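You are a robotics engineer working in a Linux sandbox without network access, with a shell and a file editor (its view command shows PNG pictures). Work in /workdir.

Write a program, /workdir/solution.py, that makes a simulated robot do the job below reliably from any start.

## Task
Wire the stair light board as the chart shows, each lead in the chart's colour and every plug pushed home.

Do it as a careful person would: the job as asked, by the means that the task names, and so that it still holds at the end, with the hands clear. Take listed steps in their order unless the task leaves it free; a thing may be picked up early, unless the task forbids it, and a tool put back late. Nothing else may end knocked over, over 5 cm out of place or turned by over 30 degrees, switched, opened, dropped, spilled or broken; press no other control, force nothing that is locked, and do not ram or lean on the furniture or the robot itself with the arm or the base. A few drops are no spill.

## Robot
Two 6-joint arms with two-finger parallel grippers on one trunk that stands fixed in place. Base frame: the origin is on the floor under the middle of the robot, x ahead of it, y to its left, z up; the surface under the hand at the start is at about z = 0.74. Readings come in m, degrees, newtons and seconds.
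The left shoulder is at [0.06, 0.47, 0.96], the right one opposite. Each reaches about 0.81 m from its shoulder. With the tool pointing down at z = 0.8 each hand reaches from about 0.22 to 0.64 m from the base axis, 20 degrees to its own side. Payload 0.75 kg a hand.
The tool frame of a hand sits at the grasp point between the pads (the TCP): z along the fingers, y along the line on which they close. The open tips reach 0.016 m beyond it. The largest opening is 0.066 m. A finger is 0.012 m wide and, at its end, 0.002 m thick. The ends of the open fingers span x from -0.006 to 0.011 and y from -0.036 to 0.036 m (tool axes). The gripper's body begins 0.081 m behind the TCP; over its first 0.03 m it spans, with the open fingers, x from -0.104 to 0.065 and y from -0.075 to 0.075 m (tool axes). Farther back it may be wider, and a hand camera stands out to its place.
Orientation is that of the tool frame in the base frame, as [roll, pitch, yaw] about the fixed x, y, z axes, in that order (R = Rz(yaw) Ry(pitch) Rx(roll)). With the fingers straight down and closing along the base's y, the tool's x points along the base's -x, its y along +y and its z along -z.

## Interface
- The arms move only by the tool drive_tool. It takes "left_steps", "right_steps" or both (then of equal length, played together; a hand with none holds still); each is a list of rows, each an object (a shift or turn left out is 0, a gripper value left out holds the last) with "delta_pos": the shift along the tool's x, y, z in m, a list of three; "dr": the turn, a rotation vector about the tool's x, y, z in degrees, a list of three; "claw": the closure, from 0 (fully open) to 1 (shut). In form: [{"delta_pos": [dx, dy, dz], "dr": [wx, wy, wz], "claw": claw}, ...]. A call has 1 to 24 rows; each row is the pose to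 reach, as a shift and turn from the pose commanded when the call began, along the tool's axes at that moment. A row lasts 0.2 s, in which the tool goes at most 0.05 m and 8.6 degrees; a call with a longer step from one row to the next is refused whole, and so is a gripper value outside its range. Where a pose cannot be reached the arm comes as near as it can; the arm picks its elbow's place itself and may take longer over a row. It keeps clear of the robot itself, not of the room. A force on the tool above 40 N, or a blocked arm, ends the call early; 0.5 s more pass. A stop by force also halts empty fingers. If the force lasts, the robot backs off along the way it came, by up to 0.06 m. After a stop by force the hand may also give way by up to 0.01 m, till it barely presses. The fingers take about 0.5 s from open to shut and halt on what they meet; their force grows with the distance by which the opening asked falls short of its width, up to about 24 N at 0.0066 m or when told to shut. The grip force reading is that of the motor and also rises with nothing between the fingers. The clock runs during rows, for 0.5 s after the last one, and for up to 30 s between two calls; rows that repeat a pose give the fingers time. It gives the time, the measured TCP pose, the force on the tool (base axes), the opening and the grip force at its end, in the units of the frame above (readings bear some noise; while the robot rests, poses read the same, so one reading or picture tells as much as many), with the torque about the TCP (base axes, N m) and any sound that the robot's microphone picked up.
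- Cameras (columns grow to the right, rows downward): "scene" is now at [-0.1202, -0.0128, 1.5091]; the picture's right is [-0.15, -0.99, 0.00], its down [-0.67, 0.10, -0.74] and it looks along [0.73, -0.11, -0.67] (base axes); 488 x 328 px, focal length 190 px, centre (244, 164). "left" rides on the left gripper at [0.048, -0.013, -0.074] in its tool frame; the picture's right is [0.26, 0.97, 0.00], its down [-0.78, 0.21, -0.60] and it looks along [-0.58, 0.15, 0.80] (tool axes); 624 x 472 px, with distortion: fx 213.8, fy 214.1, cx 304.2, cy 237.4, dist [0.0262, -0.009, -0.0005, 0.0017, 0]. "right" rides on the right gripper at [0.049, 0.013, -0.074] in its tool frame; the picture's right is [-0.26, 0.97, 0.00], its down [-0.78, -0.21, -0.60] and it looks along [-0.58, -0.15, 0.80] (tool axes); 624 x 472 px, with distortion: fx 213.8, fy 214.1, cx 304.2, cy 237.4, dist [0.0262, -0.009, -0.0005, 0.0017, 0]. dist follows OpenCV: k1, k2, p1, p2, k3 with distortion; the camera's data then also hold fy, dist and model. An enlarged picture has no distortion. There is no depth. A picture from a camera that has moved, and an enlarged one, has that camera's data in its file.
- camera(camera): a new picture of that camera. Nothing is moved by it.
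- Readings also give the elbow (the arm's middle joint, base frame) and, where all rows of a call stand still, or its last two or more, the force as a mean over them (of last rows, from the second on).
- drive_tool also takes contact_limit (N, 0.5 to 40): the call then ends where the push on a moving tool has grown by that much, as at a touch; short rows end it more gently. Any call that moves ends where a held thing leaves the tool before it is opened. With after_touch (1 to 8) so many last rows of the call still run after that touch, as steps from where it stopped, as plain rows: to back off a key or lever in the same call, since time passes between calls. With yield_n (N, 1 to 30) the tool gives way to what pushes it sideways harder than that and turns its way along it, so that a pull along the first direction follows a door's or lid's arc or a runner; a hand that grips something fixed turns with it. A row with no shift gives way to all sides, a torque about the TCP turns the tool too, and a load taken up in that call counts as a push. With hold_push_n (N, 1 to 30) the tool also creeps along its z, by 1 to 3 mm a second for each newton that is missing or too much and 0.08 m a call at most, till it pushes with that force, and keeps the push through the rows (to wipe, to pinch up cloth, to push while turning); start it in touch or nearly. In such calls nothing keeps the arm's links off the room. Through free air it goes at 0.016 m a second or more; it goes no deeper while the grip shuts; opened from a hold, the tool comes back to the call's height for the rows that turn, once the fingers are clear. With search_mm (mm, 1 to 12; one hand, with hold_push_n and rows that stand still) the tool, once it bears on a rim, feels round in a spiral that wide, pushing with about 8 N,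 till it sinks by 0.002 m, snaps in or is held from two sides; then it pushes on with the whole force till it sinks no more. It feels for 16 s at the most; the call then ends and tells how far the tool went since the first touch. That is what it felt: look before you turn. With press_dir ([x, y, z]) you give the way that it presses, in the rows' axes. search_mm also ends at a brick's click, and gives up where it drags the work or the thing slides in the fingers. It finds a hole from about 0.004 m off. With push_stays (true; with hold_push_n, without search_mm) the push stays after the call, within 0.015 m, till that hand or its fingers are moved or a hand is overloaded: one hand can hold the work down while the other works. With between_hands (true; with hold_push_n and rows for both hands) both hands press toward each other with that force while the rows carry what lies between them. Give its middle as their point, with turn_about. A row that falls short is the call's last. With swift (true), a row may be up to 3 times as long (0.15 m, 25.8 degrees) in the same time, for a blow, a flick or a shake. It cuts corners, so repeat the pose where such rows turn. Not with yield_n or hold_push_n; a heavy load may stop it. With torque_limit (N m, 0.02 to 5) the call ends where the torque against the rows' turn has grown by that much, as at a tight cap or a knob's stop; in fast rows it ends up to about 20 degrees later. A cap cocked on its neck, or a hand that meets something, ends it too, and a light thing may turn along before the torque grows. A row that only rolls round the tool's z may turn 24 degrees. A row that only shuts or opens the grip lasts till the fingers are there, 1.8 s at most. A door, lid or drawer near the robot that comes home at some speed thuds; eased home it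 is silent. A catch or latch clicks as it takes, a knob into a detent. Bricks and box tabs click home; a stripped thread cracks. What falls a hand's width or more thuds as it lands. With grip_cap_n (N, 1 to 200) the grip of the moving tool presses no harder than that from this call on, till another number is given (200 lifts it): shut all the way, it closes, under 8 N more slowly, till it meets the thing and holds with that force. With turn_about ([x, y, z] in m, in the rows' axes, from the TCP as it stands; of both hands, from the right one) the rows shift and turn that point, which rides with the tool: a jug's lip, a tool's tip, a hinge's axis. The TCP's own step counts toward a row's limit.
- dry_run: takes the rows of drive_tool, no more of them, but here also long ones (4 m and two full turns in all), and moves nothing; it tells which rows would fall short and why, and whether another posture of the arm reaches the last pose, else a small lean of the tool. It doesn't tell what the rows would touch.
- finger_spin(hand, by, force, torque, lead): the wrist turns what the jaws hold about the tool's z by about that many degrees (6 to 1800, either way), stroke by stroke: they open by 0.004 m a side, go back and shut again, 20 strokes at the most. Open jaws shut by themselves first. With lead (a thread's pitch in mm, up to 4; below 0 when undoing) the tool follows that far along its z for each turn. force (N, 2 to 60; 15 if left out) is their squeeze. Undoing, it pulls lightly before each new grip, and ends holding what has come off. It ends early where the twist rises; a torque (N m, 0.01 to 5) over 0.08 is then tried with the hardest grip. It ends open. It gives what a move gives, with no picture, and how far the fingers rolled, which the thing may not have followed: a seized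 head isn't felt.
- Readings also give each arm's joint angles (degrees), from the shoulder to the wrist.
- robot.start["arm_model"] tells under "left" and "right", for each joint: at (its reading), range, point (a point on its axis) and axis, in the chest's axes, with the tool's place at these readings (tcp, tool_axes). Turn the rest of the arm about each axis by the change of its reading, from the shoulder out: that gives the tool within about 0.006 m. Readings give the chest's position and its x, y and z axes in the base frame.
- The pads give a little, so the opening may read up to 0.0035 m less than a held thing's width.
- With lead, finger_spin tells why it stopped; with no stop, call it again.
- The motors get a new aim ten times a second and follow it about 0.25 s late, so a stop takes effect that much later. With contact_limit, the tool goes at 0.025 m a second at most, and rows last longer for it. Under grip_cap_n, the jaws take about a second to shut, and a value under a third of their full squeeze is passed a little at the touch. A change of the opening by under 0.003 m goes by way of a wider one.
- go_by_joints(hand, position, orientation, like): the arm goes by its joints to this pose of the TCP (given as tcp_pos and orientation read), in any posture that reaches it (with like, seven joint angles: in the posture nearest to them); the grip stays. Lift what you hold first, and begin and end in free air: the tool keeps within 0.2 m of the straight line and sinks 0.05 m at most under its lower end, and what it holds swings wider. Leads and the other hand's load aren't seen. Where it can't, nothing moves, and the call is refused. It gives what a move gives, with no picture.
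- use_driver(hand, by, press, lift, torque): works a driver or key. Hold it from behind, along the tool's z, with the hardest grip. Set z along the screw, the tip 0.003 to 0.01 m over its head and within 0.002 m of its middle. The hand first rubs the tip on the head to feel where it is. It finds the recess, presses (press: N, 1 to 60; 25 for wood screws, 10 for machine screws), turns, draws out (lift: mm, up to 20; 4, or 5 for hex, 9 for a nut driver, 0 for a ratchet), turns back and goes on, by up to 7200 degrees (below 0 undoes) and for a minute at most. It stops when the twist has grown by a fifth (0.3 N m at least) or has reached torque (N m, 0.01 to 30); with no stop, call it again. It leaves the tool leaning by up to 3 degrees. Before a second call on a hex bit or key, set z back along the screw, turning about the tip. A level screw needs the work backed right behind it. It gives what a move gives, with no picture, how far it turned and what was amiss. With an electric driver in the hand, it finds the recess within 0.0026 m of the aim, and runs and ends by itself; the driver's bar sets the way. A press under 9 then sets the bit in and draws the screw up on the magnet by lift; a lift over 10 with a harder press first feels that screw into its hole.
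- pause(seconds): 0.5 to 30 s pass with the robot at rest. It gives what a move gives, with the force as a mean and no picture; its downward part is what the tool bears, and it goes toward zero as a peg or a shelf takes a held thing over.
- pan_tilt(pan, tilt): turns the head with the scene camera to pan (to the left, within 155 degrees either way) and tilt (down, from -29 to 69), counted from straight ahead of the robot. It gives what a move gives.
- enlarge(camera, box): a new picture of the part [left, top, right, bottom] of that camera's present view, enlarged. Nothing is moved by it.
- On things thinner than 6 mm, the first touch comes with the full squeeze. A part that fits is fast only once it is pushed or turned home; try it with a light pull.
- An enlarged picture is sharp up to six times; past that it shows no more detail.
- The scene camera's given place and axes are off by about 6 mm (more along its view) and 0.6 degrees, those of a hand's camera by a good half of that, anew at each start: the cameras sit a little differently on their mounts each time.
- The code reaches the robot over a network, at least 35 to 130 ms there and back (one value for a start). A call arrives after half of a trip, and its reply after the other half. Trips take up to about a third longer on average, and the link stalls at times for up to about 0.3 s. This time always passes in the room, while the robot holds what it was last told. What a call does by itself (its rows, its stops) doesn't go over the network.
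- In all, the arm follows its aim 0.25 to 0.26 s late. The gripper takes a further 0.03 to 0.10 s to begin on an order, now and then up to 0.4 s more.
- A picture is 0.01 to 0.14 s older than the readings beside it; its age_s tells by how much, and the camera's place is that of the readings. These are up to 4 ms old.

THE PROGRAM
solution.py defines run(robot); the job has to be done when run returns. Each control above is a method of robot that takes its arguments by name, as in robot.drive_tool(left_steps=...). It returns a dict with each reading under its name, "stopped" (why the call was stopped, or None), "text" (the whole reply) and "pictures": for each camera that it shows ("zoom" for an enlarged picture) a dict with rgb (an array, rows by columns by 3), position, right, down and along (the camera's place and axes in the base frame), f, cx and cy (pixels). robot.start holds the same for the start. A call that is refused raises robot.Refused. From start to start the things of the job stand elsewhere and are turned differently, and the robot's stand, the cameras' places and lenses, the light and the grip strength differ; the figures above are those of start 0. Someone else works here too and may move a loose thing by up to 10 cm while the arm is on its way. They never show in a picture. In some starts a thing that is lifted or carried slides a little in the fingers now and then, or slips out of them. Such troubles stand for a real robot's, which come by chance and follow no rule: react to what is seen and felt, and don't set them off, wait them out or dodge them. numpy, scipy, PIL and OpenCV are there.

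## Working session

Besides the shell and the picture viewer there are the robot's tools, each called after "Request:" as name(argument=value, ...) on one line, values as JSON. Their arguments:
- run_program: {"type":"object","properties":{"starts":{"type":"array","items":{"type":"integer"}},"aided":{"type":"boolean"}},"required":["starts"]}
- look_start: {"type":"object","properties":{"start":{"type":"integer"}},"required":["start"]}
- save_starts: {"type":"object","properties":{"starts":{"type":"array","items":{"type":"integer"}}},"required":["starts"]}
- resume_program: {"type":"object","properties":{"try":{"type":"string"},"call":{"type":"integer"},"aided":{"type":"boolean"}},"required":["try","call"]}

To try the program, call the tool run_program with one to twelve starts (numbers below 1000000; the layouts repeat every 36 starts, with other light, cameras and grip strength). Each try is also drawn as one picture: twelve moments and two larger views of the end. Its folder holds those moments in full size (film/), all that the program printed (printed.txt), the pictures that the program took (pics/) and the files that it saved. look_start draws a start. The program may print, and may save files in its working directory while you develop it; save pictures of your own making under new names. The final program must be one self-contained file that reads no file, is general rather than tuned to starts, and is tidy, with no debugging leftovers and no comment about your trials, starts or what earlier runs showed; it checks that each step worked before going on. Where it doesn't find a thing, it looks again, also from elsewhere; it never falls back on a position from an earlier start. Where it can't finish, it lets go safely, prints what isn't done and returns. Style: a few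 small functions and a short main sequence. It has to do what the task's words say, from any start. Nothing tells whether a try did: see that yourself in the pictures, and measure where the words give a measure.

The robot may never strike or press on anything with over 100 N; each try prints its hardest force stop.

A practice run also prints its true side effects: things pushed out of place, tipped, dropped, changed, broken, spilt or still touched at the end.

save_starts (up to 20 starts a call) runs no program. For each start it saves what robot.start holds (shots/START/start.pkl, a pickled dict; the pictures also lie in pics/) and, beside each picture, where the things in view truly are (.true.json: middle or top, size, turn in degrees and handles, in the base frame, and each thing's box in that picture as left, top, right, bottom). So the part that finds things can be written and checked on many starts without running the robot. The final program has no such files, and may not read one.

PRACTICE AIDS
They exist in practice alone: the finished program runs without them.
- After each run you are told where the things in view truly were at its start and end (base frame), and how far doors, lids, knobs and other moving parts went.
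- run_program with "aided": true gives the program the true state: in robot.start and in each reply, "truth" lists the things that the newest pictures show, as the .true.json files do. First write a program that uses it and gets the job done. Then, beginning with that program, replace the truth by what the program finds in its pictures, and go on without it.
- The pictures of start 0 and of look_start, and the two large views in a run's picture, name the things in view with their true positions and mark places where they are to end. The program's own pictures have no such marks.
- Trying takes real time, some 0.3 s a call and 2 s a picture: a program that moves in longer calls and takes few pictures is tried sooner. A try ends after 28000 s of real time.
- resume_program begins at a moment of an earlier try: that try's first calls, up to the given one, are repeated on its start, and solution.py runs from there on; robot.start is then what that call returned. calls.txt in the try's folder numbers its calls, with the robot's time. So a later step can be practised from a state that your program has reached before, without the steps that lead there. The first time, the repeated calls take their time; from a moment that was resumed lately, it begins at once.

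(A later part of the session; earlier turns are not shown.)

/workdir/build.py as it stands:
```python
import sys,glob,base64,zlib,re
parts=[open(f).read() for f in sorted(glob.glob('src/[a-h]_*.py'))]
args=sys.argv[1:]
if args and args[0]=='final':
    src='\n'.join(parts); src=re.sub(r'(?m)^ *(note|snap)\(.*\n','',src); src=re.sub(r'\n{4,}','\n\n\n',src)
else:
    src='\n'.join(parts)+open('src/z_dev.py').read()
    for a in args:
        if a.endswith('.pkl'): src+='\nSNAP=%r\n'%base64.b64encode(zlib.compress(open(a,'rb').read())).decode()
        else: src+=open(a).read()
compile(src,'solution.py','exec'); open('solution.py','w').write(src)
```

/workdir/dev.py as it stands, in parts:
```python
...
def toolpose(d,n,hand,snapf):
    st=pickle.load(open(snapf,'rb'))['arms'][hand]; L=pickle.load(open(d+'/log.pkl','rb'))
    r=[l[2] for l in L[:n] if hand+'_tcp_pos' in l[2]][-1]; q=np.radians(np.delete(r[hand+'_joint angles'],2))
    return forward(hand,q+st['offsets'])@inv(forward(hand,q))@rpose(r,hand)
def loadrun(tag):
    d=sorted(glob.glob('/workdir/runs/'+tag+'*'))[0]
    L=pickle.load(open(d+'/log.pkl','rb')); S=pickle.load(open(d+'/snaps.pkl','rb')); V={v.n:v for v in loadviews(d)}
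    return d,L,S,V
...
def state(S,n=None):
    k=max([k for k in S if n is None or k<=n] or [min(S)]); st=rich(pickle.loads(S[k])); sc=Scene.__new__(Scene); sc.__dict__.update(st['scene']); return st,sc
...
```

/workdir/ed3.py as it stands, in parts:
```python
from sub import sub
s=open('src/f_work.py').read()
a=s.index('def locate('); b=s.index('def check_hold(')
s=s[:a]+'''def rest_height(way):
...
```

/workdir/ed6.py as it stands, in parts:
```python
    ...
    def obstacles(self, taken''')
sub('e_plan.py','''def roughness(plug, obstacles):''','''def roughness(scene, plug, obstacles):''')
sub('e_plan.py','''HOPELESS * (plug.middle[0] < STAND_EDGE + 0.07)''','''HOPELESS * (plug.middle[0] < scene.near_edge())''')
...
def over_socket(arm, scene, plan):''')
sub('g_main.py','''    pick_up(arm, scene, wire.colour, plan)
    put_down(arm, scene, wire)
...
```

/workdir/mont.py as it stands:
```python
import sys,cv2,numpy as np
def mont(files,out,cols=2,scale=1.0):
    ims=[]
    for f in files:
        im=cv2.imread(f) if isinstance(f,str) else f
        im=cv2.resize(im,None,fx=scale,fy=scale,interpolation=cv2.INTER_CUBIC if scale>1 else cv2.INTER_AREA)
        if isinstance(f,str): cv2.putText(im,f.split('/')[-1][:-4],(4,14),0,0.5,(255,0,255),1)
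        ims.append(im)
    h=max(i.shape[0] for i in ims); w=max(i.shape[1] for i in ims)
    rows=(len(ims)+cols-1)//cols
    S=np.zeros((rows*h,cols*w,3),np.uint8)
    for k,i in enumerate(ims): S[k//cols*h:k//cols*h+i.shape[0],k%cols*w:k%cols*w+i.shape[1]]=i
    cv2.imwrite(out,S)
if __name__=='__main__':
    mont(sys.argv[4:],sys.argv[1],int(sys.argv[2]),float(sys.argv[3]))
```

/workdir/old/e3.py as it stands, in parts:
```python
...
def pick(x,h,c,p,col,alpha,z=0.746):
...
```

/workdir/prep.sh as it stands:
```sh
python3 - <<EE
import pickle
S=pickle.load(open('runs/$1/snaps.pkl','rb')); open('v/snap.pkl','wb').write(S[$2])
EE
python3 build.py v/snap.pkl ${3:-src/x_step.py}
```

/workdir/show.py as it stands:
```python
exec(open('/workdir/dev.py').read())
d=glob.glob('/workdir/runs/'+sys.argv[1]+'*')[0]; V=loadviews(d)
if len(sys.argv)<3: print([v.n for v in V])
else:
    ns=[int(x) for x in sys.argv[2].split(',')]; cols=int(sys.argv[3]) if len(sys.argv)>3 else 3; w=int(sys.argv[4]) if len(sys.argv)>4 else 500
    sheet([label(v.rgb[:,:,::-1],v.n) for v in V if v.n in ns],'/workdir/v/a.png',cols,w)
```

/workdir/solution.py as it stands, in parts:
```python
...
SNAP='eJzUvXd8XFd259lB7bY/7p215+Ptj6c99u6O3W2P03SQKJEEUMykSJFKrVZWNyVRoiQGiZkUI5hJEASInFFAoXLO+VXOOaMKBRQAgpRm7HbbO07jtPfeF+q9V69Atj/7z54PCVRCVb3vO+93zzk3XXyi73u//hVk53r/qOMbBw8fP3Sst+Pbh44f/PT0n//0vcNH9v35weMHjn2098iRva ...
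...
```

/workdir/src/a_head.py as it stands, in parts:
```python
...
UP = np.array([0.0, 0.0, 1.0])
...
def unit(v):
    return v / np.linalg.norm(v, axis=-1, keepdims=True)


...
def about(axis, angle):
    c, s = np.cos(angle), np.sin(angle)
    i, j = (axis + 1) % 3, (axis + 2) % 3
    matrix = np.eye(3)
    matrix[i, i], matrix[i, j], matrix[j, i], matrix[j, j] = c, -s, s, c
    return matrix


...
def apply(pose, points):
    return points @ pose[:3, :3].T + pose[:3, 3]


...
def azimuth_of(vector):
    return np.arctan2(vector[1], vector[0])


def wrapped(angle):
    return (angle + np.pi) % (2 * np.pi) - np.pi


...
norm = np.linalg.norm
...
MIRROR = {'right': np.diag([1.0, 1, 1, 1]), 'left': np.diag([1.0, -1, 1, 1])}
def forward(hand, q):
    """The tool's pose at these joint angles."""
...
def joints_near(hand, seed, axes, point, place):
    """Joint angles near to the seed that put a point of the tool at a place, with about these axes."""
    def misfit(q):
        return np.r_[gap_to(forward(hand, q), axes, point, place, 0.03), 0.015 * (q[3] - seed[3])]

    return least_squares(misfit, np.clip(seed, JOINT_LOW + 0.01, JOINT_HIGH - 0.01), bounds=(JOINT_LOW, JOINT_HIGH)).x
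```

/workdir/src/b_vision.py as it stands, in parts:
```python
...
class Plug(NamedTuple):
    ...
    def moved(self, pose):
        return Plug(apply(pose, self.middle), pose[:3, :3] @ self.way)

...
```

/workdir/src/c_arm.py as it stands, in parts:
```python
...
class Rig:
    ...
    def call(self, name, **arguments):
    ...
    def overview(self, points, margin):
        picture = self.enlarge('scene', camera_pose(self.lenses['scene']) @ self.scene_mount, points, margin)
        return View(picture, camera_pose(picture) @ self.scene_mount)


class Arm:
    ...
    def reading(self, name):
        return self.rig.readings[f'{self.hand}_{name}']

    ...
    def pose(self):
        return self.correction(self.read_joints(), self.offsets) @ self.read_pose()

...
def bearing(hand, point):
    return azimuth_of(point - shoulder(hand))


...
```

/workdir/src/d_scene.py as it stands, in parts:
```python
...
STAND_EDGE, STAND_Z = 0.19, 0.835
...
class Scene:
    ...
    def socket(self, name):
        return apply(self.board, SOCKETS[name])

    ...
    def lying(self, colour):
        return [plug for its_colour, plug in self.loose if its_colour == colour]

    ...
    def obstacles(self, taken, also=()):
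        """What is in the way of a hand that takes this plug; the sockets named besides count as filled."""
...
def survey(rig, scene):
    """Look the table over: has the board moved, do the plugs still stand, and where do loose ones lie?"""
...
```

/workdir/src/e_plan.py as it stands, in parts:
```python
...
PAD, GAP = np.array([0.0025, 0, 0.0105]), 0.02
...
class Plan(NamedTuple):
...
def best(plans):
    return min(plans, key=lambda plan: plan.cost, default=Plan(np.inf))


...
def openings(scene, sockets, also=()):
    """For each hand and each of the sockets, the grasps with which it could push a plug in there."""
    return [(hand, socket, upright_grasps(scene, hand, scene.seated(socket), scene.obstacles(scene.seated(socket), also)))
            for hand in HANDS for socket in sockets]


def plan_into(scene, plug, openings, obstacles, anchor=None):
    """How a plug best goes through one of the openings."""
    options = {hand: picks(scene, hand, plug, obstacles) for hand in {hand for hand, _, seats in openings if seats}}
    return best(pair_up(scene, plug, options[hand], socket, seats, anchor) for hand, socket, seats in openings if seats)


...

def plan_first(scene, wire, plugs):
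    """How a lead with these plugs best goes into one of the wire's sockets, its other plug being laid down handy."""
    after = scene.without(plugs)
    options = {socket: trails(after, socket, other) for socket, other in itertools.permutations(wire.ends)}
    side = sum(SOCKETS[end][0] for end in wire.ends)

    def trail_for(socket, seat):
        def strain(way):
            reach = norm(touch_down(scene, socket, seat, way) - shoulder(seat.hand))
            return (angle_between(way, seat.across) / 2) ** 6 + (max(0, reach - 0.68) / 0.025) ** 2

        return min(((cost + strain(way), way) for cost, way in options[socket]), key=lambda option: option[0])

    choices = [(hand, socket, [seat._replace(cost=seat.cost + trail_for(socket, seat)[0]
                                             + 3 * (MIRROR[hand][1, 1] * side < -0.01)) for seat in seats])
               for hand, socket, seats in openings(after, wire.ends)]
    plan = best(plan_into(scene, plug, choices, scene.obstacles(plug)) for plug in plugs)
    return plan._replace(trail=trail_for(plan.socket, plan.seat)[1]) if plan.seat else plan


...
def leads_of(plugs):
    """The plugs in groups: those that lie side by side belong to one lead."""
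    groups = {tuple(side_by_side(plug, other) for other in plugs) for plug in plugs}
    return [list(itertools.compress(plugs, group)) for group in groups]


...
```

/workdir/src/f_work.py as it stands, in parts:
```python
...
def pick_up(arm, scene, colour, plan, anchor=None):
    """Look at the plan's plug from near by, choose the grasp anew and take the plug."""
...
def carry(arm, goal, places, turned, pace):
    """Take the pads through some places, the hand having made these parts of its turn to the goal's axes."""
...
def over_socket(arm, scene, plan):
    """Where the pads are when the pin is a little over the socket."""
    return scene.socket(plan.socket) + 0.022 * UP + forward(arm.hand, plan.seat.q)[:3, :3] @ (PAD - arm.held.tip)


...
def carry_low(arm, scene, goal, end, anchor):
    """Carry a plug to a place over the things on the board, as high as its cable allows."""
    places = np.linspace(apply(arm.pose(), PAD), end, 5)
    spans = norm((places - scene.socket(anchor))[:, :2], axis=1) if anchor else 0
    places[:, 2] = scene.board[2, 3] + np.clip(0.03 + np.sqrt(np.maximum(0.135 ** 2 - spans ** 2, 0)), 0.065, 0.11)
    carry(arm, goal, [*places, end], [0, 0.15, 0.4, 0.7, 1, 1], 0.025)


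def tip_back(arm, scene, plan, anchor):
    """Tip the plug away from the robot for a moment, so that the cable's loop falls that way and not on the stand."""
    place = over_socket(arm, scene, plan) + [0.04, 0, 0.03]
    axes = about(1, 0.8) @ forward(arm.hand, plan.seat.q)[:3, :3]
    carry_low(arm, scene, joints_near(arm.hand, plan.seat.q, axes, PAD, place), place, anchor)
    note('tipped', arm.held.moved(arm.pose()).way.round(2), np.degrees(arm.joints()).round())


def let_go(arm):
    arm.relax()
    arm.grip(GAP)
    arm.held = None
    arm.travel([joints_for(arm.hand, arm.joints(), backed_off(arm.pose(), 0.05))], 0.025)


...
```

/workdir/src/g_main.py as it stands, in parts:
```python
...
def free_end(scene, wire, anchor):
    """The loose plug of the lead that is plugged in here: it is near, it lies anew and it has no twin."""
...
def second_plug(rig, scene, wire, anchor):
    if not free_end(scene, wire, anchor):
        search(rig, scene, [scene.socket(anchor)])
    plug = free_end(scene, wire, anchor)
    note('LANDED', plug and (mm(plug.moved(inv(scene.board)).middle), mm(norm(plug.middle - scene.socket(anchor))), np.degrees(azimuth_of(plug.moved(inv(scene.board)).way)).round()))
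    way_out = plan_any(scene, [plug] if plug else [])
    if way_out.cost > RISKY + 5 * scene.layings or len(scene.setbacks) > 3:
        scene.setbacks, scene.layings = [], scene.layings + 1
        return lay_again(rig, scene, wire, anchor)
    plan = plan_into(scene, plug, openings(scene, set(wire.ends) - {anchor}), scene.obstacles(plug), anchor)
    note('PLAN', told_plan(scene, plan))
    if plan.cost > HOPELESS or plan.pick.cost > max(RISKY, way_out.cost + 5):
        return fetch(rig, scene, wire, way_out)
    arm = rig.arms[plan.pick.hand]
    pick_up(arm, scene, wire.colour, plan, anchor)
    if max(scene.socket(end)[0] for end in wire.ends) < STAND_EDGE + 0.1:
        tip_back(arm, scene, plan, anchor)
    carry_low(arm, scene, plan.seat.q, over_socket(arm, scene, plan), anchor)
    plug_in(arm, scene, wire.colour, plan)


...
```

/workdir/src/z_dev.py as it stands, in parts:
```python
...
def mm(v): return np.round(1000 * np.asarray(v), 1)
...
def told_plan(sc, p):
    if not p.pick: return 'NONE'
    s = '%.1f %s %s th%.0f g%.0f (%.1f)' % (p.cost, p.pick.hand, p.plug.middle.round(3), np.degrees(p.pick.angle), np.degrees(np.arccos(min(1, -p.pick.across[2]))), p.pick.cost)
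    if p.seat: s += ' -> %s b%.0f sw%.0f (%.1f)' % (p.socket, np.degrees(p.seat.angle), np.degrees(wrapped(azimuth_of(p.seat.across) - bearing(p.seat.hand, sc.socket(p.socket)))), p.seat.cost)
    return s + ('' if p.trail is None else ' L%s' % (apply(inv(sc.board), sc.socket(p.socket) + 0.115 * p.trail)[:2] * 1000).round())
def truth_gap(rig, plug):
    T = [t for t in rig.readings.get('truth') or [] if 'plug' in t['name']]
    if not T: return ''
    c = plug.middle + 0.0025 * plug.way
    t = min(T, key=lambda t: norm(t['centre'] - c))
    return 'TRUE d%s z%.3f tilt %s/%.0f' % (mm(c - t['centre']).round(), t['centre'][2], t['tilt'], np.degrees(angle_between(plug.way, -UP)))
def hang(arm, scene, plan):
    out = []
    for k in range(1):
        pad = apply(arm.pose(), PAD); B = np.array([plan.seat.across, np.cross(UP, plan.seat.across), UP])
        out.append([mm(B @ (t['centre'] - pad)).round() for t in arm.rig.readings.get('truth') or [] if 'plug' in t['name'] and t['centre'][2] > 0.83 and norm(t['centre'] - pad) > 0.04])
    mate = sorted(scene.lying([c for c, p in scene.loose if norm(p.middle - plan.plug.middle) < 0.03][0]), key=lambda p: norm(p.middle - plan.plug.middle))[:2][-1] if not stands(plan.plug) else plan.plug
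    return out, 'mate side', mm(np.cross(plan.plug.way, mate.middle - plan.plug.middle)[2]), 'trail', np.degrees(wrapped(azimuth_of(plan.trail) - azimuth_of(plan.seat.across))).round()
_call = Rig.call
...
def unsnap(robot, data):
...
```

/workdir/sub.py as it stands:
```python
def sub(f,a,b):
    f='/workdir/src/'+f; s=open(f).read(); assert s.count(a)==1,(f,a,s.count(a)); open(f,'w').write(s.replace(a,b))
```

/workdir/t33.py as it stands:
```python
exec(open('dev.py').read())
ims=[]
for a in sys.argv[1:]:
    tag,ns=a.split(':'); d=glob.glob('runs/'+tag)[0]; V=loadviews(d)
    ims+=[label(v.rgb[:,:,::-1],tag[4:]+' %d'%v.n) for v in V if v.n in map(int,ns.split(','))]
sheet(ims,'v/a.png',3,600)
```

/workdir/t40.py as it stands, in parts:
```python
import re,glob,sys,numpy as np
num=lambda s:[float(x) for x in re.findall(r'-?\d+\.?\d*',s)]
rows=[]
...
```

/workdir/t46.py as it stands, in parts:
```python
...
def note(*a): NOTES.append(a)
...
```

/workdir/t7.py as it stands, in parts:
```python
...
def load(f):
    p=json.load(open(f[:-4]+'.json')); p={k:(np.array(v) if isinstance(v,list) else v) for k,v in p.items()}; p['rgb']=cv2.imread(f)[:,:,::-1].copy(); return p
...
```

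```bash
cd /workdir && python3 t33.py 027_start27:10,11,12,16,24,43,49,50,51; python3 - <<'E'
exec(open('dev.py').read())
d,L,S,V=loadrun('027_start27')
for n in range(16,48):
    T=[t for t in L[n-1][2].get('truth') or [] if t['name']=='red lead' and t['centre'][0]<0.36 and abs(t['centre'][1])<0.1]
    print(n,L[n-1][0],[(t['centre'],t['top_z'],np.array(t['corners'])[:,0].min()) for t in T])
E
```

```text
16 enlarge [([0.297, 0.008, 0.8], 0.833, np.float64(0.25))]
17 drive_tool [([0.297, 0.008, 0.8], 0.833, np.float64(0.25))]
18 drive_tool [([0.297, 0.008, 0.8], 0.833, np.float64(0.25))]
19 drive_tool [([0.298, 0.009, 0.8], 0.833, np.float64(0.25))]
20 drive_tool [([0.261, 0.019, 0.868], 0.904, np.float64(0.232))]
21 drive_tool [([0.263, 0.017, 0.856], 0.886, np.float64(0.233))]
22 drive_tool [([0.227, 0.023, 0.824], 0.859, np.float64(0.199))]
23 drive_tool [([0.227, 0.027, 0.817], 0.846, np.float64(0.196))]
24 enlarge [([0.227, 0.027, 0.817], 0.846, np.float64(0.196))]
25 drive_tool [([0.225, 0.029, 0.813], 0.839, np.float64(0.194))]
26 drive_tool [([0.225, 0.031, 0.81], 0.835, np.float64(0.192))]
27 drive_tool [([0.225, 0.032, 0.81], 0.834, np.float64(0.192))]
28 drive_tool [([0.224, 0.032, 0.809], 0.833, np.float64(0.19))]
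29 drive_tool [([0.224, 0.032, 0.809], 0.833, np.float64(0.19))]
30 drive_tool [([0.223, 0.032, 0.809], 0.835, np.float64(0.192))]
31 drive_tool [([0.225, 0.02, 0.814], 0.842, np.float64(0.193))]
32 drive_tool [([0.225, 0.019, 0.814], 0.842, np.float64(0.193))]
33 drive_tool [([0.225, 0.019, 0.814], 0.842, np.float64(0.193))]
34 drive_tool [([0.225, 0.019, 0.814], 0.842, np.float64(0.194))]
35 enlarge [([0.225, 0.019, 0.814], 0.842, np.float64(0.194))]
36 drive_tool [([0.225, 0.02, 0.813], 0.84, np.float64(0.193))]
37 drive_tool [([0.225, 0.02, 0.813], 0.839, np.float64(0.193))]
38 drive_tool [([0.224, 0.021, 0.811], 0.836, np.float64(0.193))]
39 drive_tool [([0.224, 0.021, 0.811], 0.835, np.float64(0.193))]
40 drive_tool [([0.224, 0.021, 0.811], 0.835, np.float64(0.193))]
41 drive_tool [([0.224, 0.021, 0.811], 0.835, np.float64(0.193))]
42 drive_tool [([0.224, 0.021, 0.811], 0.835, np.float64(0.193))]
43 enlarge [([0.224, 0.021, 0.811], 0.835, np.float64(0.193))]
44 drive_tool [([0.224, 0.021, 0.811], 0.835, np.float64(0.193))]
45 go_by_joints [([0.224, 0.021, 0.811], 0.835, np.float64(0.193))]
46 enlarge [([0.224, 0.021, 0.811], 0.835, np.float64(0.193))]
47 enlarge [([0.224, 0.021, 0.811], 0.835, np.float64(0.193))]
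```

View /workdir/v/a.png

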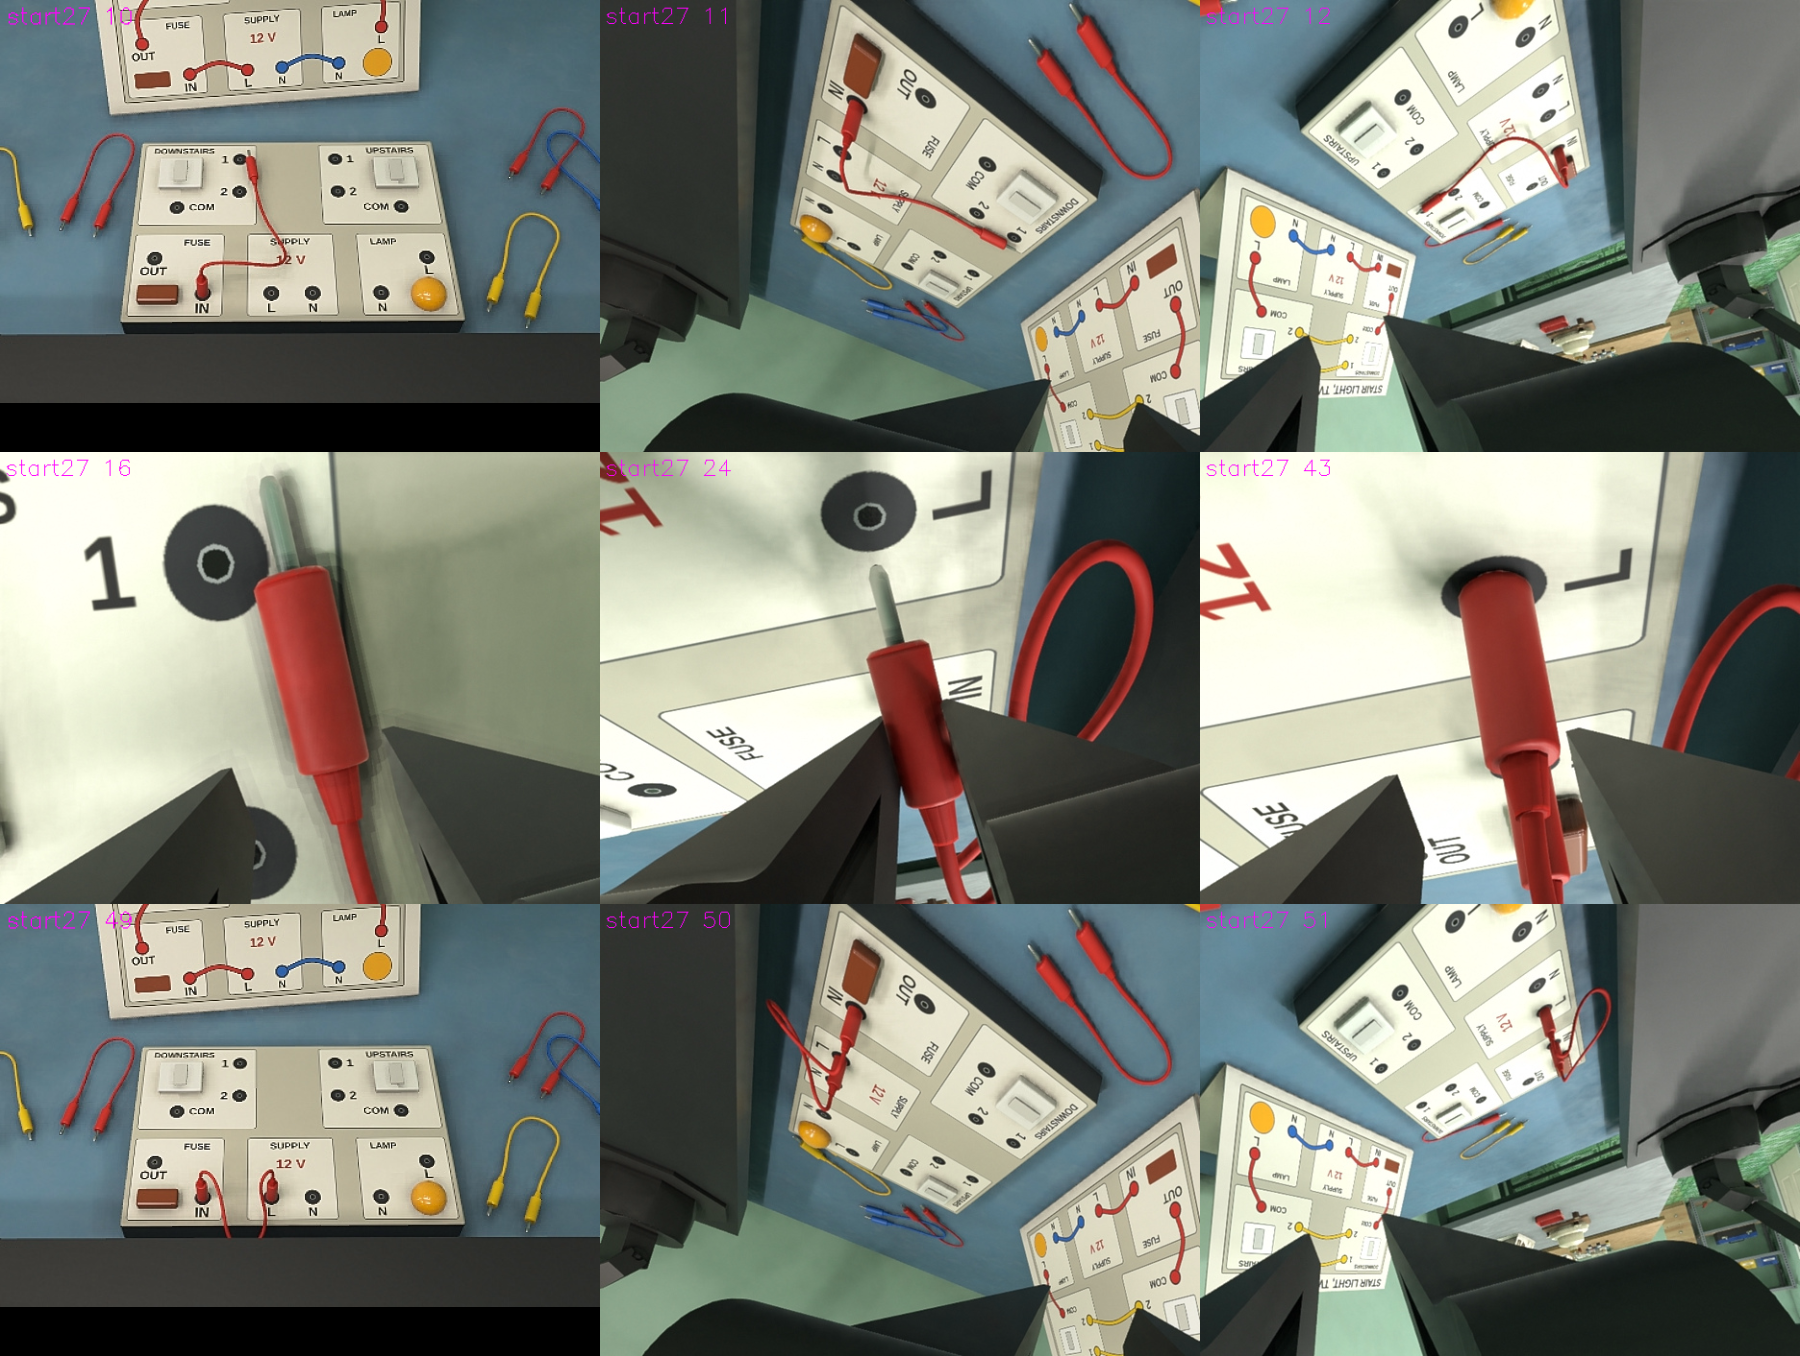

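```bash
cd /workdir && cat > src/x_flop.py <<'E'
MAXTROUBLE, MAXCALLS = 7, 1000
def _run(robot):
    rig, scene = unsnap(robot, zlib.decompress(base64.b64decode(SNAP)))
    survey(rig, scene)
    wire = next(w for w in scene.wires if not scene.home.issuperset(w.ends))
    anchor = scene.anchor(wire); plug = free_end(scene, wire, anchor)
    plan = plan_into(scene, plug, openings(scene, set(wire.ends) - {anchor}), scene.obstacles(plug), anchor)
    note(told_plan(scene, plan))
    arm = rig.arms[plan.pick.hand]
    pick_up(arm, scene, wire.colour, plan, anchor)
    A, B = scene.socket(anchor), scene.socket(plan.socket); mid = (A + B) / 2; end = over_socket(arm, scene, plan)
    def show(k):
        T = [t for t in rig.readings['truth'] if t['name'] == wire.colour + ' lead' and norm((t['centre'] - mid)[:2]) < 0.12]
        note(k, [(mm(t['centre'] - mid), mm(t['top_z'] - mid[2]), mm(np.array(t['corners'])[:, 0].min() - mid[0])) for t in T], arm.reading('width'), arm.held.moved(arm.pose()).way.round(2))
    def go(place, axes, pace=0.025):
        q = joints_near(arm.hand, plan.seat.q, axes, PAD, place)
        carry(arm, q, np.linspace(apply(arm.pose(), PAD), place, 4)[1:], [0.33, 0.67, 1], pace)
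    seat = forward(arm.hand, plan.seat.q)[:3, :3]; chord = unit(B - A); X = np.array([1., 0, 0]); s = np.sign(chord[1])
    def home(k):
        go(end, seat); rig.call('pause', seconds=1); rig.overview(mid, 0.15); show(k + ' END')
    carry_low(arm, scene, plan.seat.q, end, anchor); rig.overview(mid, 0.15); show('plain')
    go(A + 0.15 * unit(chord + 1.5 * X) + 0.075 * UP, seat); show('A taut back')
    home('A straight')
    go(A + 0.15 * unit(chord + 1.5 * X) + 0.075 * UP, seat); show('B taut back')
    go(A + 0.15 * unit(chord + 0.2 * X) + 0.075 * UP, seat); show('B taut side')
    home('B')
    tipped = about(1, 0.8) @ seat
    go(A + 0.15 * unit(chord + 1.5 * X) + 0.075 * UP, tipped); show('C taut back')
    go(end + [0.02, 0, 0.03], tipped); show('C near')
    home('C')
    yawed = about(2, s * 1.0) @ seat
    go(A + 0.15 * unit(chord + 0.2 * X) + 0.09 * UP, yawed); show('D taut side')
    go(end + [0.0, 0, 0.04], yawed); show('D near')
    home('D')
    go(A + 0.15 * unit(chord + 0.2 * X) + 0.075 * UP, tipped); show('E taut side')
    go(end + [0.02, 0, 0.03], tipped); show('E near')
    home('E')
    go(A + [0.03, 0, 0.19] + 0.04 * chord, seat); show('F high')
    go(end + [0.07, 0, 0.03], seat); show('F back')
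    home('F')
E
sh prep.sh 026_start27 110 src/x_flop.py
```

```text
(no output)
```

Request:
resume_program(try="026_start27", call=110, aided=true)

```text
start 27: the program ran to its end; ended at 241 s after 45 calls; force stops 0; side effects: red lead a is still touched; red lead is still touched; picture: runs/028_start27/film.png
truly, at the start (base frame, m): red lead middle [0.448, 0.195, 0.743]; red plug middle [0.373, 0.233, 0.746], turned -102.0 degrees; red plug middle [0.365, 0.192, 0.746], turned -102.0 degrees; red lead middle [0.495, -0.387, 0.743]; red plug middle [0.442, -0.322, 0.746], turned -127.0 degrees; red plug middle [0.417, -0.356, 0.746], turned -127.0 degrees; yellow lead middle [0.43, 0.333, 0.743]; yellow plug middle [0.347, 0.321, 0.746], turned -67.0 degrees; yellow plug middle [0.364, 0.282, 0.746], turned -67.0 degrees; yellow lead middle [0.328, -0.313, 0.743]; yellow plug middle [0.265, -0.257, 0.746], turned -117.0 degrees; yellow plug middle [0.246, -0.295, 0.746], turned -117.0 degrees; red lead middle [0.506, 0.365, 0.743]; red plug middle [0.44, 0.417, 0.746], turned -114.0 degrees; red plug middle [0.424, 0.379, 0.746], turned -113.0 degrees; blue lead middle [0.45, -0.401, 0.744]
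truly, at the end (base frame, m): red lead middle [0.448, 0.195, 0.743]; red plug middle [0.373, 0.233, 0.746], turned -102.0 degrees; red plug middle [0.365, 0.192, 0.746], turned -102.0 degrees; red lead middle [0.495, -0.387, 0.743]; red plug middle [0.442, -0.322, 0.746], turned -127.0 degrees; red plug middle [0.417, -0.356, 0.746], turned -127.0 degrees; yellow lead middle [0.429, 0.333, 0.743]; yellow plug middle [0.347, 0.32, 0.746], turned -66.0 degrees; yellow plug middle [0.364, 0.282, 0.746], turned -67.0 degrees; yellow lead middle [0.328, -0.313, 0.743]; yellow plug middle [0.265, -0.257, 0.746], turned -117.0 degrees; yellow plug middle [0.246, -0.295, 0.746], turned -117.0 degrees; red lead middle [0.217, 0.028, 0.837]; red plug middle [0.248, 0.004, 0.819], turned -27.0 degrees; red plug middle [0.25, 0.064, 0.789], turned -174.0 degrees; blue lead middle [0.45, -0.401, 0.744]
0 troubles 45 calls 177 s
```

```bash
cd /workdir && sed 's/array(//g; s/np.float64//g' runs/028_start27/notes.txt | cut -c1-170; python3 show.py 028_start27
```

```text
[3] board 0.96 0.0 
[6] 2.3 right [0.414 0.008 0.782] th70 g0 (0.5) -> supply L b40 sw30 (0.9)
[10] locate [ 0.6 -0.4 -0.4] [0.99 0.15 0.  ] 0.95 TRUE d[ 3. -5. -1.] z0.782 tilt 90/90
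[13] at grasp [-0.6  0.8  0. ]
[14] gripped 0.0106 [ 6.3 -0.  14.4] th 70 piv [ 4.9 -2.3]
[16] plain [([-42.4,  18.4,  70.3]), (85.3), (-89.4))] 0.0107 [ 0.06 -0.45 -0.89]
[17] A taut back [([ 43.6, -14.6,  80.3]), (106.3), (-2.4))] 0.0107 [ 0.06 -0.4  -0.91]
[20] A straight END [([-42.4,  17.4,  67.3]), (82.3), (-88.4))] 0.0107 [ 0.06 -0.46 -0.89]
[21] B taut back [([ 43.6, -15.6,  80.3]), (106.3), (-2.4))] 0.0107 [ 0.07 -0.4  -0.91]
[22] B taut side [([-17.4, -31.6,  77.3]), (104.3), (-48.4))] 0.0107 [ 0.07 -0.46 -0.89]
[25] B END [([-42.4,  18.4,  68.3]), (84.3), (-88.4))] 0.0107 [ 0.06 -0.46 -0.89]
[26] C taut back [([58.6, -9.6, 85.3]), (101.3), (-2.4))] 0.0107 [-0.61 -0.45 -0.66]
[27] C near [([-17.4,   8.4,  92.3]), (114.3), (-59.4))] 0.0106 [-0.6  -0.47 -0.65]
[30] C END [([-42.4,  15.4,  64.3]), (82.3), (-85.4))] 0.0106 [ 0.06 -0.46 -0.89]
[31] D taut side [([ -3.4, -34.6,  85.3]), (121.3), (-31.4))] 0.0106 [-0.33 -0.26 -0.91]
[32] D near [([-29.4,   9.4,  89.3]), (125.3), (-71.4))] 0.0106 [-0.3  -0.2  -0.93]
[35] D END [([-39.4,   9.4,  64.3]), (84.3), (-81.4))] 0.0106 [ 0.05 -0.46 -0.89]
[36] E taut side [([ -4.4, -34.6,  82.3]), (102.3), (-35.4))] 0.0106 [-0.6  -0.45 -0.66]
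[37] E near [([-16.4,   4.4,  89.3]), (109.3), (-57.4))] 0.0106 [-0.59 -0.47 -0.65]
[40] E END [([-40.4,  10.4,  63.3]), (82.3), (-81.4))] 0.0106 [ 0.06 -0.46 -0.89]
[41] F high [([ -7.4,  16.4, 138.3]), (218.3), (-30.4))] 0.0106 [ 0.04 -0.33 -0.94]
[42] F back [([ 7.6, -5.6, 84.3]), (114.3), (-30.4))] 0.0106 [ 0.07 -0.4  -0.92]
[45] F END [([-35.4,   4.4,  61.3]), (82.3), (-74.4))] 0.0106 [ 0.06 -0.46 -0.89]
[1, 2, 3, 4, 5, 6, 10, 16, 20, 25, 30, 35, 40, 45]
```

```bash
cd /workdir && cat > t51.py <<'E'
exec(open('dev.py').read())
import re
num=lambda s:[float(x) for x in re.findall(r'-?\d+\.?\d*',s.replace('np.float64',''))]
rows=[]
for d in sorted(sum((glob.glob('runs/'+t+'*') for t in sys.argv[1:]),[])):
    try: L=pickle.load(open(d+'/log.pkl','rb')); S=pickle.load(open(d+'/snaps.pkl','rb')); st,sc=state(S)
    except Exception as e: continue
    first={}; last={}; again=set(); cur=None
    wire_of=lambda s:[w for w in sc.wires if s in w.ends][0]
    for l in open(d+'/notes.txt'):
        m=re.match(r'\[(\d+)\] (PLAN|LAY AGAIN) \S+ (\w+) \[(.*?)\] th(\d+).*-> (.*?) b(\d+) sw(-?\d+) \(\S+\)( L)?',l)
        if m:
            w=wire_of(m[6]); az=bearing(m[3],sc.socket(m[6]))+np.radians(int(m[8])); cur=dict(n=int(m[1]),hand=m[3],sock=m[6],az=az,again=m[2]!='PLAN',p=np.array(num(m[4])))
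            (first if m[9] else last)[w]=cur
        if ' hang ' in l and cur:
            cur['side']=num(l.split('mate side')[1])[0]; h=num(l.split('hang')[1].split('mate')[0]); cur['hang']=h[:3]
        if 'LANDED' in l and 'None' not in l: landed=num(l.split('LANDED')[1])
        if m and not m[9]: cur['way']=landed[4]
    for w,b in last.items():
        a=first.get(w)
        if not a or a['again'] or 'side' not in a: continue
        A,B=sc.socket(a['sock']),sc.socket(b['sock']); mid=(A+B)/2; c=unit(B-A); left=np.cross(UP,c)
        nxt=[k for k in sorted(S) if k>b['n']]
        if not nxt: continue
        T=[t for n in range(nxt[0]-6,nxt[0]) for t in L[n][2].get('truth') or [] if t['name']==w.colour+' lead' and norm((np.array(t['centre'])-mid)[:2])<0.07 and t['centre'][2]>0.79]
        if not T or w.colour=='yellow': continue
        t=T[-1]; off=np.array(t['centre'])-mid; ca=azimuth_of(c)
        D=lambda x:np.degrees(wrapped(x))
        rows.append((np.sign(a['side']),D(a['az']-ca),D(b['az']-ca),D(azimuth_of(b['p']-A)-ca),D(np.radians(b['way']-90)+azimuth_of(sc.board[:3,1])-ca),1000*off@left,1000*off[2],a.get('hang'),d[5:]+' '+a['sock']))
for r in sorted(rows,key=lambda r:(r[0],r[1])): print('side %+d az1 %4.0f az2 %4.0f  at %4.0f way %4.0f left %4.0f up %3.0f'%r[:7],r[7],r[8])
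E
python3 t51.py 023 024 026
```

```text
side -1 az1 -178 az2 -153  at  112 way   54 left  -13 up  78 [] 023_start16 supply N
side -1 az1 -172 az2 -160  at   69 way    2 left   11 up  80 [51.0, -6.0, -196.0] 026_start11 supply N
side -1 az1 -164 az2  -37  at  103 way   31 left  -28 up  68 [60.0, 4.0, -197.0] 023_start16 downstairs COM
side -1 az1 -158 az2 -154  at  109 way   41 left  -18 up  78 [54.0, 7.0, -195.0] 026_start14 upstairs COM
side -1 az1 -151 az2  -70  at  138 way   83 left  -30 up  71 [50.0, 9.0, -198.0] 023_start0 supply L
side -1 az1 -147 az2 -126  at  128 way   79 left  -21 up  73 [55.0, 10.0, -206.0] 023_start8 supply L
side -1 az1  -55 az2  -63  at  -40 way  -12 left  -37 up  73 [46.0, -43.0, -191.0] 023_start0 lamp N
side -1 az1  -25 az2  -51  at   70 way  107 left  -27 up  72 [65.0, -31.0, -193.0] 024_start29 lamp N
side -1 az1  -19 az2 -170  at  -49 way  -85 left  -17 up  84 [96.0, -13.0, -198.0] 023_start22 lamp N
side -1 az1   -5 az2 -173  at   58 way   85 left  -38 up  59 [72.0, 23.0, -192.0] 026_start27 fuse IN
side -1 az1    2 az2   60  at  -68 way -129 left  -17 up  89 [41.0, 4.0, -196.0] 026_start35 lamp L
side -1 az1    2 az2   60  at  -65 way -133 left  -17 up  88 [43.0, 4.0, -196.0] 024_start25 lamp L
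side -1 az1   43 az2   66  at    1 way   22 left   12 up  35 [37.0, 6.0, -198.0] 026_start17 fuse IN
side -1 az1  140 az2  134  at   47 way   25 left   30 up  64 [] 026_start35 supply N
side -1 az1  141 az2  152  at   37 way    8 left   27 up  72 [] 024_start12 supply N
side -1 az1  146 az2  110  at -114 way  -60 left   24 up  79 [51.0, 12.0, -203.0] 026_start27 downstairs COM
side -1 az1  149 az2  113  at -115 way  -64 left   23 up  78 [59.0, 21.0, -199.0] 026_start20 downstairs COM
side -1 az1  151 az2  116  at  108 way   37 left   -2 up  89 [52.0, -7.0, -200.0] 026_start11 downstairs COM
side -1 az1  162 az2  157  at   74 way   63 left   14 up  36 [] 026_start14 supply N
side -1 az1  172 az2  169  at   50 way   46 left   28 up  63 [] 024_start19 supply N
side -1 az1  174 az2 -170  at   91 way   24 left  -12 up  85 [51.0, 20.0, -195.0] 023_start0 upstairs COM
side -1 az1  175 az2 -168  at   95 way   29 left  -12 up  84 [59.0, 6.0, -196.0] 026_start31 upstairs COM
side +1 az1 -175 az2 -180  at   67 way   58 left   33 up  61 [] 026_start27 supply N
side +1 az1 -171 az2 -144  at  115 way   18 left   22 up  57 [] 026_start20 supply N
side +1 az1 -163 az2 -172  at  119 way   69 left   -7 up  81 [26.0, 10.0, -203.0] 024_start29 supply L
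side +1 az1 -135 az2 -147  at  -42 way   -7 left  -19 up  81 [42.0, 16.0, -193.0] 026_start31 supply L
side +1 az1  -20 az2  -60  at  122 way   70 left   -8 up  46 [53.0, 10.0, -195.0] 023_start22 fuse OUT
side +1 az1  -13 az2  -56  at   77 way  115 left   14 up  84 [40.0, 16.0, -192.0] 024_start29 fuse OUT
side +1 az1   -9 az2  -67  at   66 way  138 left   13 up  83 [35.0, -2.0, -195.0] 026_start26 fuse OUT
side +1 az1   -1 az2  -60  at   76 way  142 left   18 up  90 [50.0, -5.0, -194.0] 024_start10 fuse OUT
side +1 az1    0 az2  -58  at   68 way  133 left   16 up  88 [53.0, -7.0, -199.0] 024_start12 fuse OUT
side +1 az1    8 az2 -106  at   58 way  100 left   -7 up  87 [] 023_start8 lamp N
side +1 az1   11 az2   68  at  -69 way -123 left    9 up  87 [] 024_start29 lamp L
side +1 az1   14 az2   56  at  -68 way -145 left   38 up  64 [48.0, 1.0, -196.0] 023_start8 lamp L
side +1 az1   27 az2  143  at   -4 way  -37 left   35 up  70 [81.0, 44.0, -194.0] 026_start35 fuse IN
side +1 az1   41 az2  138  at  -11 way  -62 left   37 up  73 [12.0, 6.0, -201.0] 024_start33 fuse IN
side +1 az1   50 az2  156  at   27 way    2 left   40 up  68 [40.0, -24.0, -195.0] 024_start10 fuse IN
side +1 az1   50 az2  157  at   20 way   -5 left   36 up  71 [50.0, -10.0, -197.0] 024_start12 fuse IN
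side +1 az1  125 az2  133  at   45 way    0 left   35 up  65 [] 024_start25 supply N
side +1 az1  139 az2  150  at   46 way    9 left    1 up  90 [] 024_start10 supply N
side +1 az1  143 az2  138  at   47 way   -1 left   26 up  65 [53.0, -6.0, -197.0] 026_start26 supply N
side +1 az1  156 az2  136  at  -97 way  -41 left   16 up  77 [58.0, 5.0, -201.0] 024_start19 downstairs COM
side +1 az1  165 az2  167  at -121 way  -82 left   -1 up  79 [44.0, 13.0, -200.0] 023_start16 supply L
side +1 az1  170 az2  169  at -117 way  -29 left   12 up  76 [62.0, -4.0, -213.0] 023_start8 downstairs COM
side +1 az1  172 az2  161  at -111 way  -68 left   10 up  67 [44.0, 15.0, -204.0] 026_start20 supply L
side +1 az1  175 az2  179  at -124 way  -83 left    2 up  80 [44.0, 12.0, -201.0] 026_start11 supply L
side +1 az1  177 az2 -177  at -123 way  -95 left    7 up  82 [35.0, -22.0, -197.0] 024_start19 supply L
```

```bash
cd /workdir && python3 - <<'E'
from sub import sub
import re
s=open('src/f_work.py').read(); a=s.index('def tip_back'); b=s.index('def let_go'); open('src/f_work.py','w').write(s[:a]+s[b:])
sub('g_main.py','''    if max(scene.socket(end)[0] for end in wire.ends) < STAND_EDGE + 0.1:
        tip_back(arm, scene, plan, anchor)
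''','')
sub('e_plan.py','''    choices = [(hand, socket, [seat._replace(cost=seat.cost + trail_for(socket, seat)[0]
                                             + 3 * (MIRROR[hand][1, 1] * side < -0.01)) for seat in seats])
               for hand, socket, seats in openings(after, wire.ends)]
    plan = best(plan_into(scene, plug, choices, scene.obstacles(plug)) for plug in plugs)
''','''    def rated(plug, socket, seat):
        far_hand = MIRROR[seat.hand][1, 1] * side < -0.01
        near_stand = scene.socket(socket)[0] < STAND_EDGE + 0.09
        return seat._replace(cost=seat.cost + trail_for(socket, seat)[0] + 3 * far_hand
                             + 6 * near_stand * forward_lean(plug, plugs, seat))

    choices = openings(after, wire.ends)
    plan = best(plan_into(scene, plug, [(hand, socket, [rated(plug, socket, seat) for seat in seats])
                                        for hand, socket, seats in choices], scene.obstacles(plug)) for plug in plugs)
''')
sub('e_plan.py','''def plan_first(''','''def forward_lean(plug, lead, seat):
    """How much a lead's loop will lean toward the robot; it keeps the bend with which it lay."""
    bend = sum(np.cross(plug.way, other.middle - plug.middle)[2] for other in lead)
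    return max(0, np.sign(bend) * seat.across[1])


def plan_first(''')
E
cat > t52.py <<'E'
exec(open('dev.py').read())
src=open('src/z_dev.py').read(); exec(src[src.index('def mm'):src.index('def truth_gap')])
for tag in ('026_start27','026_start20','026_start11','024_start19'):
    d,L,S,V=loadrun(tag)
    for n in sorted(S):
        st,sc=state(S,n); w=next(w for w in sc.wires if not sc.home.issuperset(w.ends))
        if sc.anchor(w) or sc.socket(w.ends[0])[0]>0.28: continue
        t=time.time(); plan=best(plan_first(sc,w,lead) for lead in leads_of(sc.lying(w.colour)))
        print(tag,n,told_plan(sc,plan),'%.1f s'%(time.time()-t)); print('      old',[l for l in open(d+'/notes.txt') if l.startswith('[%d] PLAN'%n)])
E
python3 t52.py; sh prep.sh 026_start17 362
```

```text
026_start27 51 3.6 left [0.447 0.411 0.746] th70 g0 (0.4) -> fuse IN b40 sw-30 (2.2) L[  5. -31.] 17.5 s
      old ['[51] PLAN 3.6 left [0.431 0.373 0.746] th70 g0 (0.4) -> fuse IN b40 sw-30 (2.2) L[  5. -31.]\n']
026_start27 148 3.7 right [ 0.391 -0.455  0.746] th70 g0 (0.3) -> supply N b40 sw30 (2.3) L[-17.  20.] 5.2 s
      old ['[148] PLAN 3.7 right [ 0.373 -0.417  0.746] th70 g0 (0.3) -> supply N b40 sw30 (2.3) L[-17.  20.]\n']
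026_start20 51 4.7 left [0.291 0.303 0.746] th70 g0 (0.3) -> supply L b40 sw-30 (3.4) L[19. 19.] 12.4 s
      old ['[51] PLAN 4.7 left [0.291 0.303 0.746] th70 g0 (0.3) -> supply L b40 sw-30 (3.4) L[19. 19.]\n']
026_start20 144 4.4 right [ 0.344 -0.409  0.746] th70 g0 (0.3) -> supply N b40 sw30 (3.0) L[-15.  21.] 4.5 s
      old ['[144] PLAN 4.4 right [ 0.344 -0.409  0.746] th70 g0 (0.3) -> supply N b40 sw30 (3.0) L[-15.  21.]\n']
026_start20 225 5.2 right [0.257 0.021 0.783] th70 g0 (0.5) -> supply N b35 sw30 (3.4) L[-15.  21.] 9.6 s
      old ['[225] PLAN 5.2 right [0.257 0.021 0.783] th70 g0 (0.5) -> supply N b35 sw30 (3.4) L[-15.  21.]\n']
026_start11 51 3.6 left [0.297 0.291 0.746] th70 g0 (0.3) -> supply L b40 sw-30 (2.3) L[18. 20.] 16.1 s
      old ['[51] PLAN 3.6 left [0.297 0.291 0.746] th70 g0 (0.3) -> supply L b40 sw-30 (2.3) L[18. 20.]\n']
026_start11 133 4.1 right [ 0.4   -0.397  0.746] th70 g0 (0.4) -> supply N b40 sw30 (2.7) L[23. 27.] 6.0 s
      old ['[133] PLAN 4.1 right [ 0.4   -0.397  0.746] th70 g0 (0.4) -> supply N b40 sw30 (2.7) L[23. 27.]\n']
024_start19 51 3.5 left [0.26  0.348 0.746] th70 g0 (0.3) -> supply L b40 sw-30 (2.2) L[22. 18.] 15.1 s
      old ['[51] PLAN 3.5 left [0.26  0.348 0.746] th70 g0 (0.3) -> supply L b40 sw-30 (2.2) L[22. 18.]\n']
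024_start19 132 3.9 right [ 0.466 -0.382  0.746] th70 g0 (0.4) -> supply N b40 sw15 (2.5) L[66. 18.] 6.0 s
      old ['[132] PLAN 3.9 right [ 0.466 -0.382  0.746] th70 g0 (0.4) -> supply N b40 sw15 (2.5) L[66. 18.]\n']
024_start19 197 6.2 right [0.337 0.053 0.783] th80 g8 (1.9) -> supply N b40 sw15 (2.5) L[66. 18.] 5.0 s
      old []
```

Request:
resume_program(try="026_start17", call=362, aided=true)

```text
start 17: the program ran to its end; ended at 758 s after 116 calls; force stops 0; side effects: none; picture: runs/029_start17/film.png
truly, at the start (base frame, m): red lead middle [0.55, 0.315, 0.743]; red plug middle [0.474, 0.351, 0.746], turned -101.0 degrees; red plug middle [0.466, 0.31, 0.746], turned -101.0 degrees; red lead middle [0.676, -0.248, 0.743]; red plug middle [0.598, -0.216, 0.746], turned -98.0 degrees; red plug middle [0.593, -0.257, 0.746], turned -98.0 degrees; yellow lead middle [0.645, 0.396, 0.743]; yellow plug middle [0.566, 0.424, 0.746], turned -94.0 degrees; yellow plug middle [0.563, 0.382, 0.746], turned -94.0 degrees; yellow lead middle [0.539, -0.19, 0.743]; yellow plug middle [0.458, -0.17, 0.746], turned -90.0 degrees; yellow plug middle [0.458, -0.212, 0.746], turned -90.0 degrees; red lead middle [0.48, 0.444, 0.743]; red plug middle [0.416, 0.497, 0.746], turned -115.0 degrees; red plug middle [0.398, 0.459, 0.746], turned -115.0 degrees; blue lead middle [0.511, -0.348, 0.743]
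truly, at the end (base frame, m): red lead middle [0.55, 0.315, 0.743]; red plug middle [0.474, 0.351, 0.746], turned -101.0 degrees; red plug middle [0.466, 0.31, 0.746], turned -101.0 degrees; red lead middle [0.676, -0.247, 0.743]; red plug middle [0.599, -0.216, 0.746], turned -97.0 degrees; red plug middle [0.593, -0.257, 0.746], turned -98.0 degrees; yellow lead middle [0.615, 0.091, 0.799]; yellow plug middle [0.625, 0.142, 0.789], turned -144.0 degrees; yellow plug middle [0.533, 0.129, 0.782], turned -152.0 degrees; yellow lead middle [0.585, 0.093, 0.797]; yellow plug middle [0.499, 0.168, 0.782], turned -119.0 degrees; yellow plug middle [0.571, 0.029, 0.789], turned -39.0 degrees; red lead middle [0.456, 0.118, 0.796]; red plug middle [0.556, 0.062, 0.782], turned 74.0 degrees; red plug middle [0.447, 0.189, 0.789], turned -150.0 degrees; blue lead middle [0.475, 0.045, 0.821]
blue lead: the plug does not come out
1 troubles 116 calls 446 s
```

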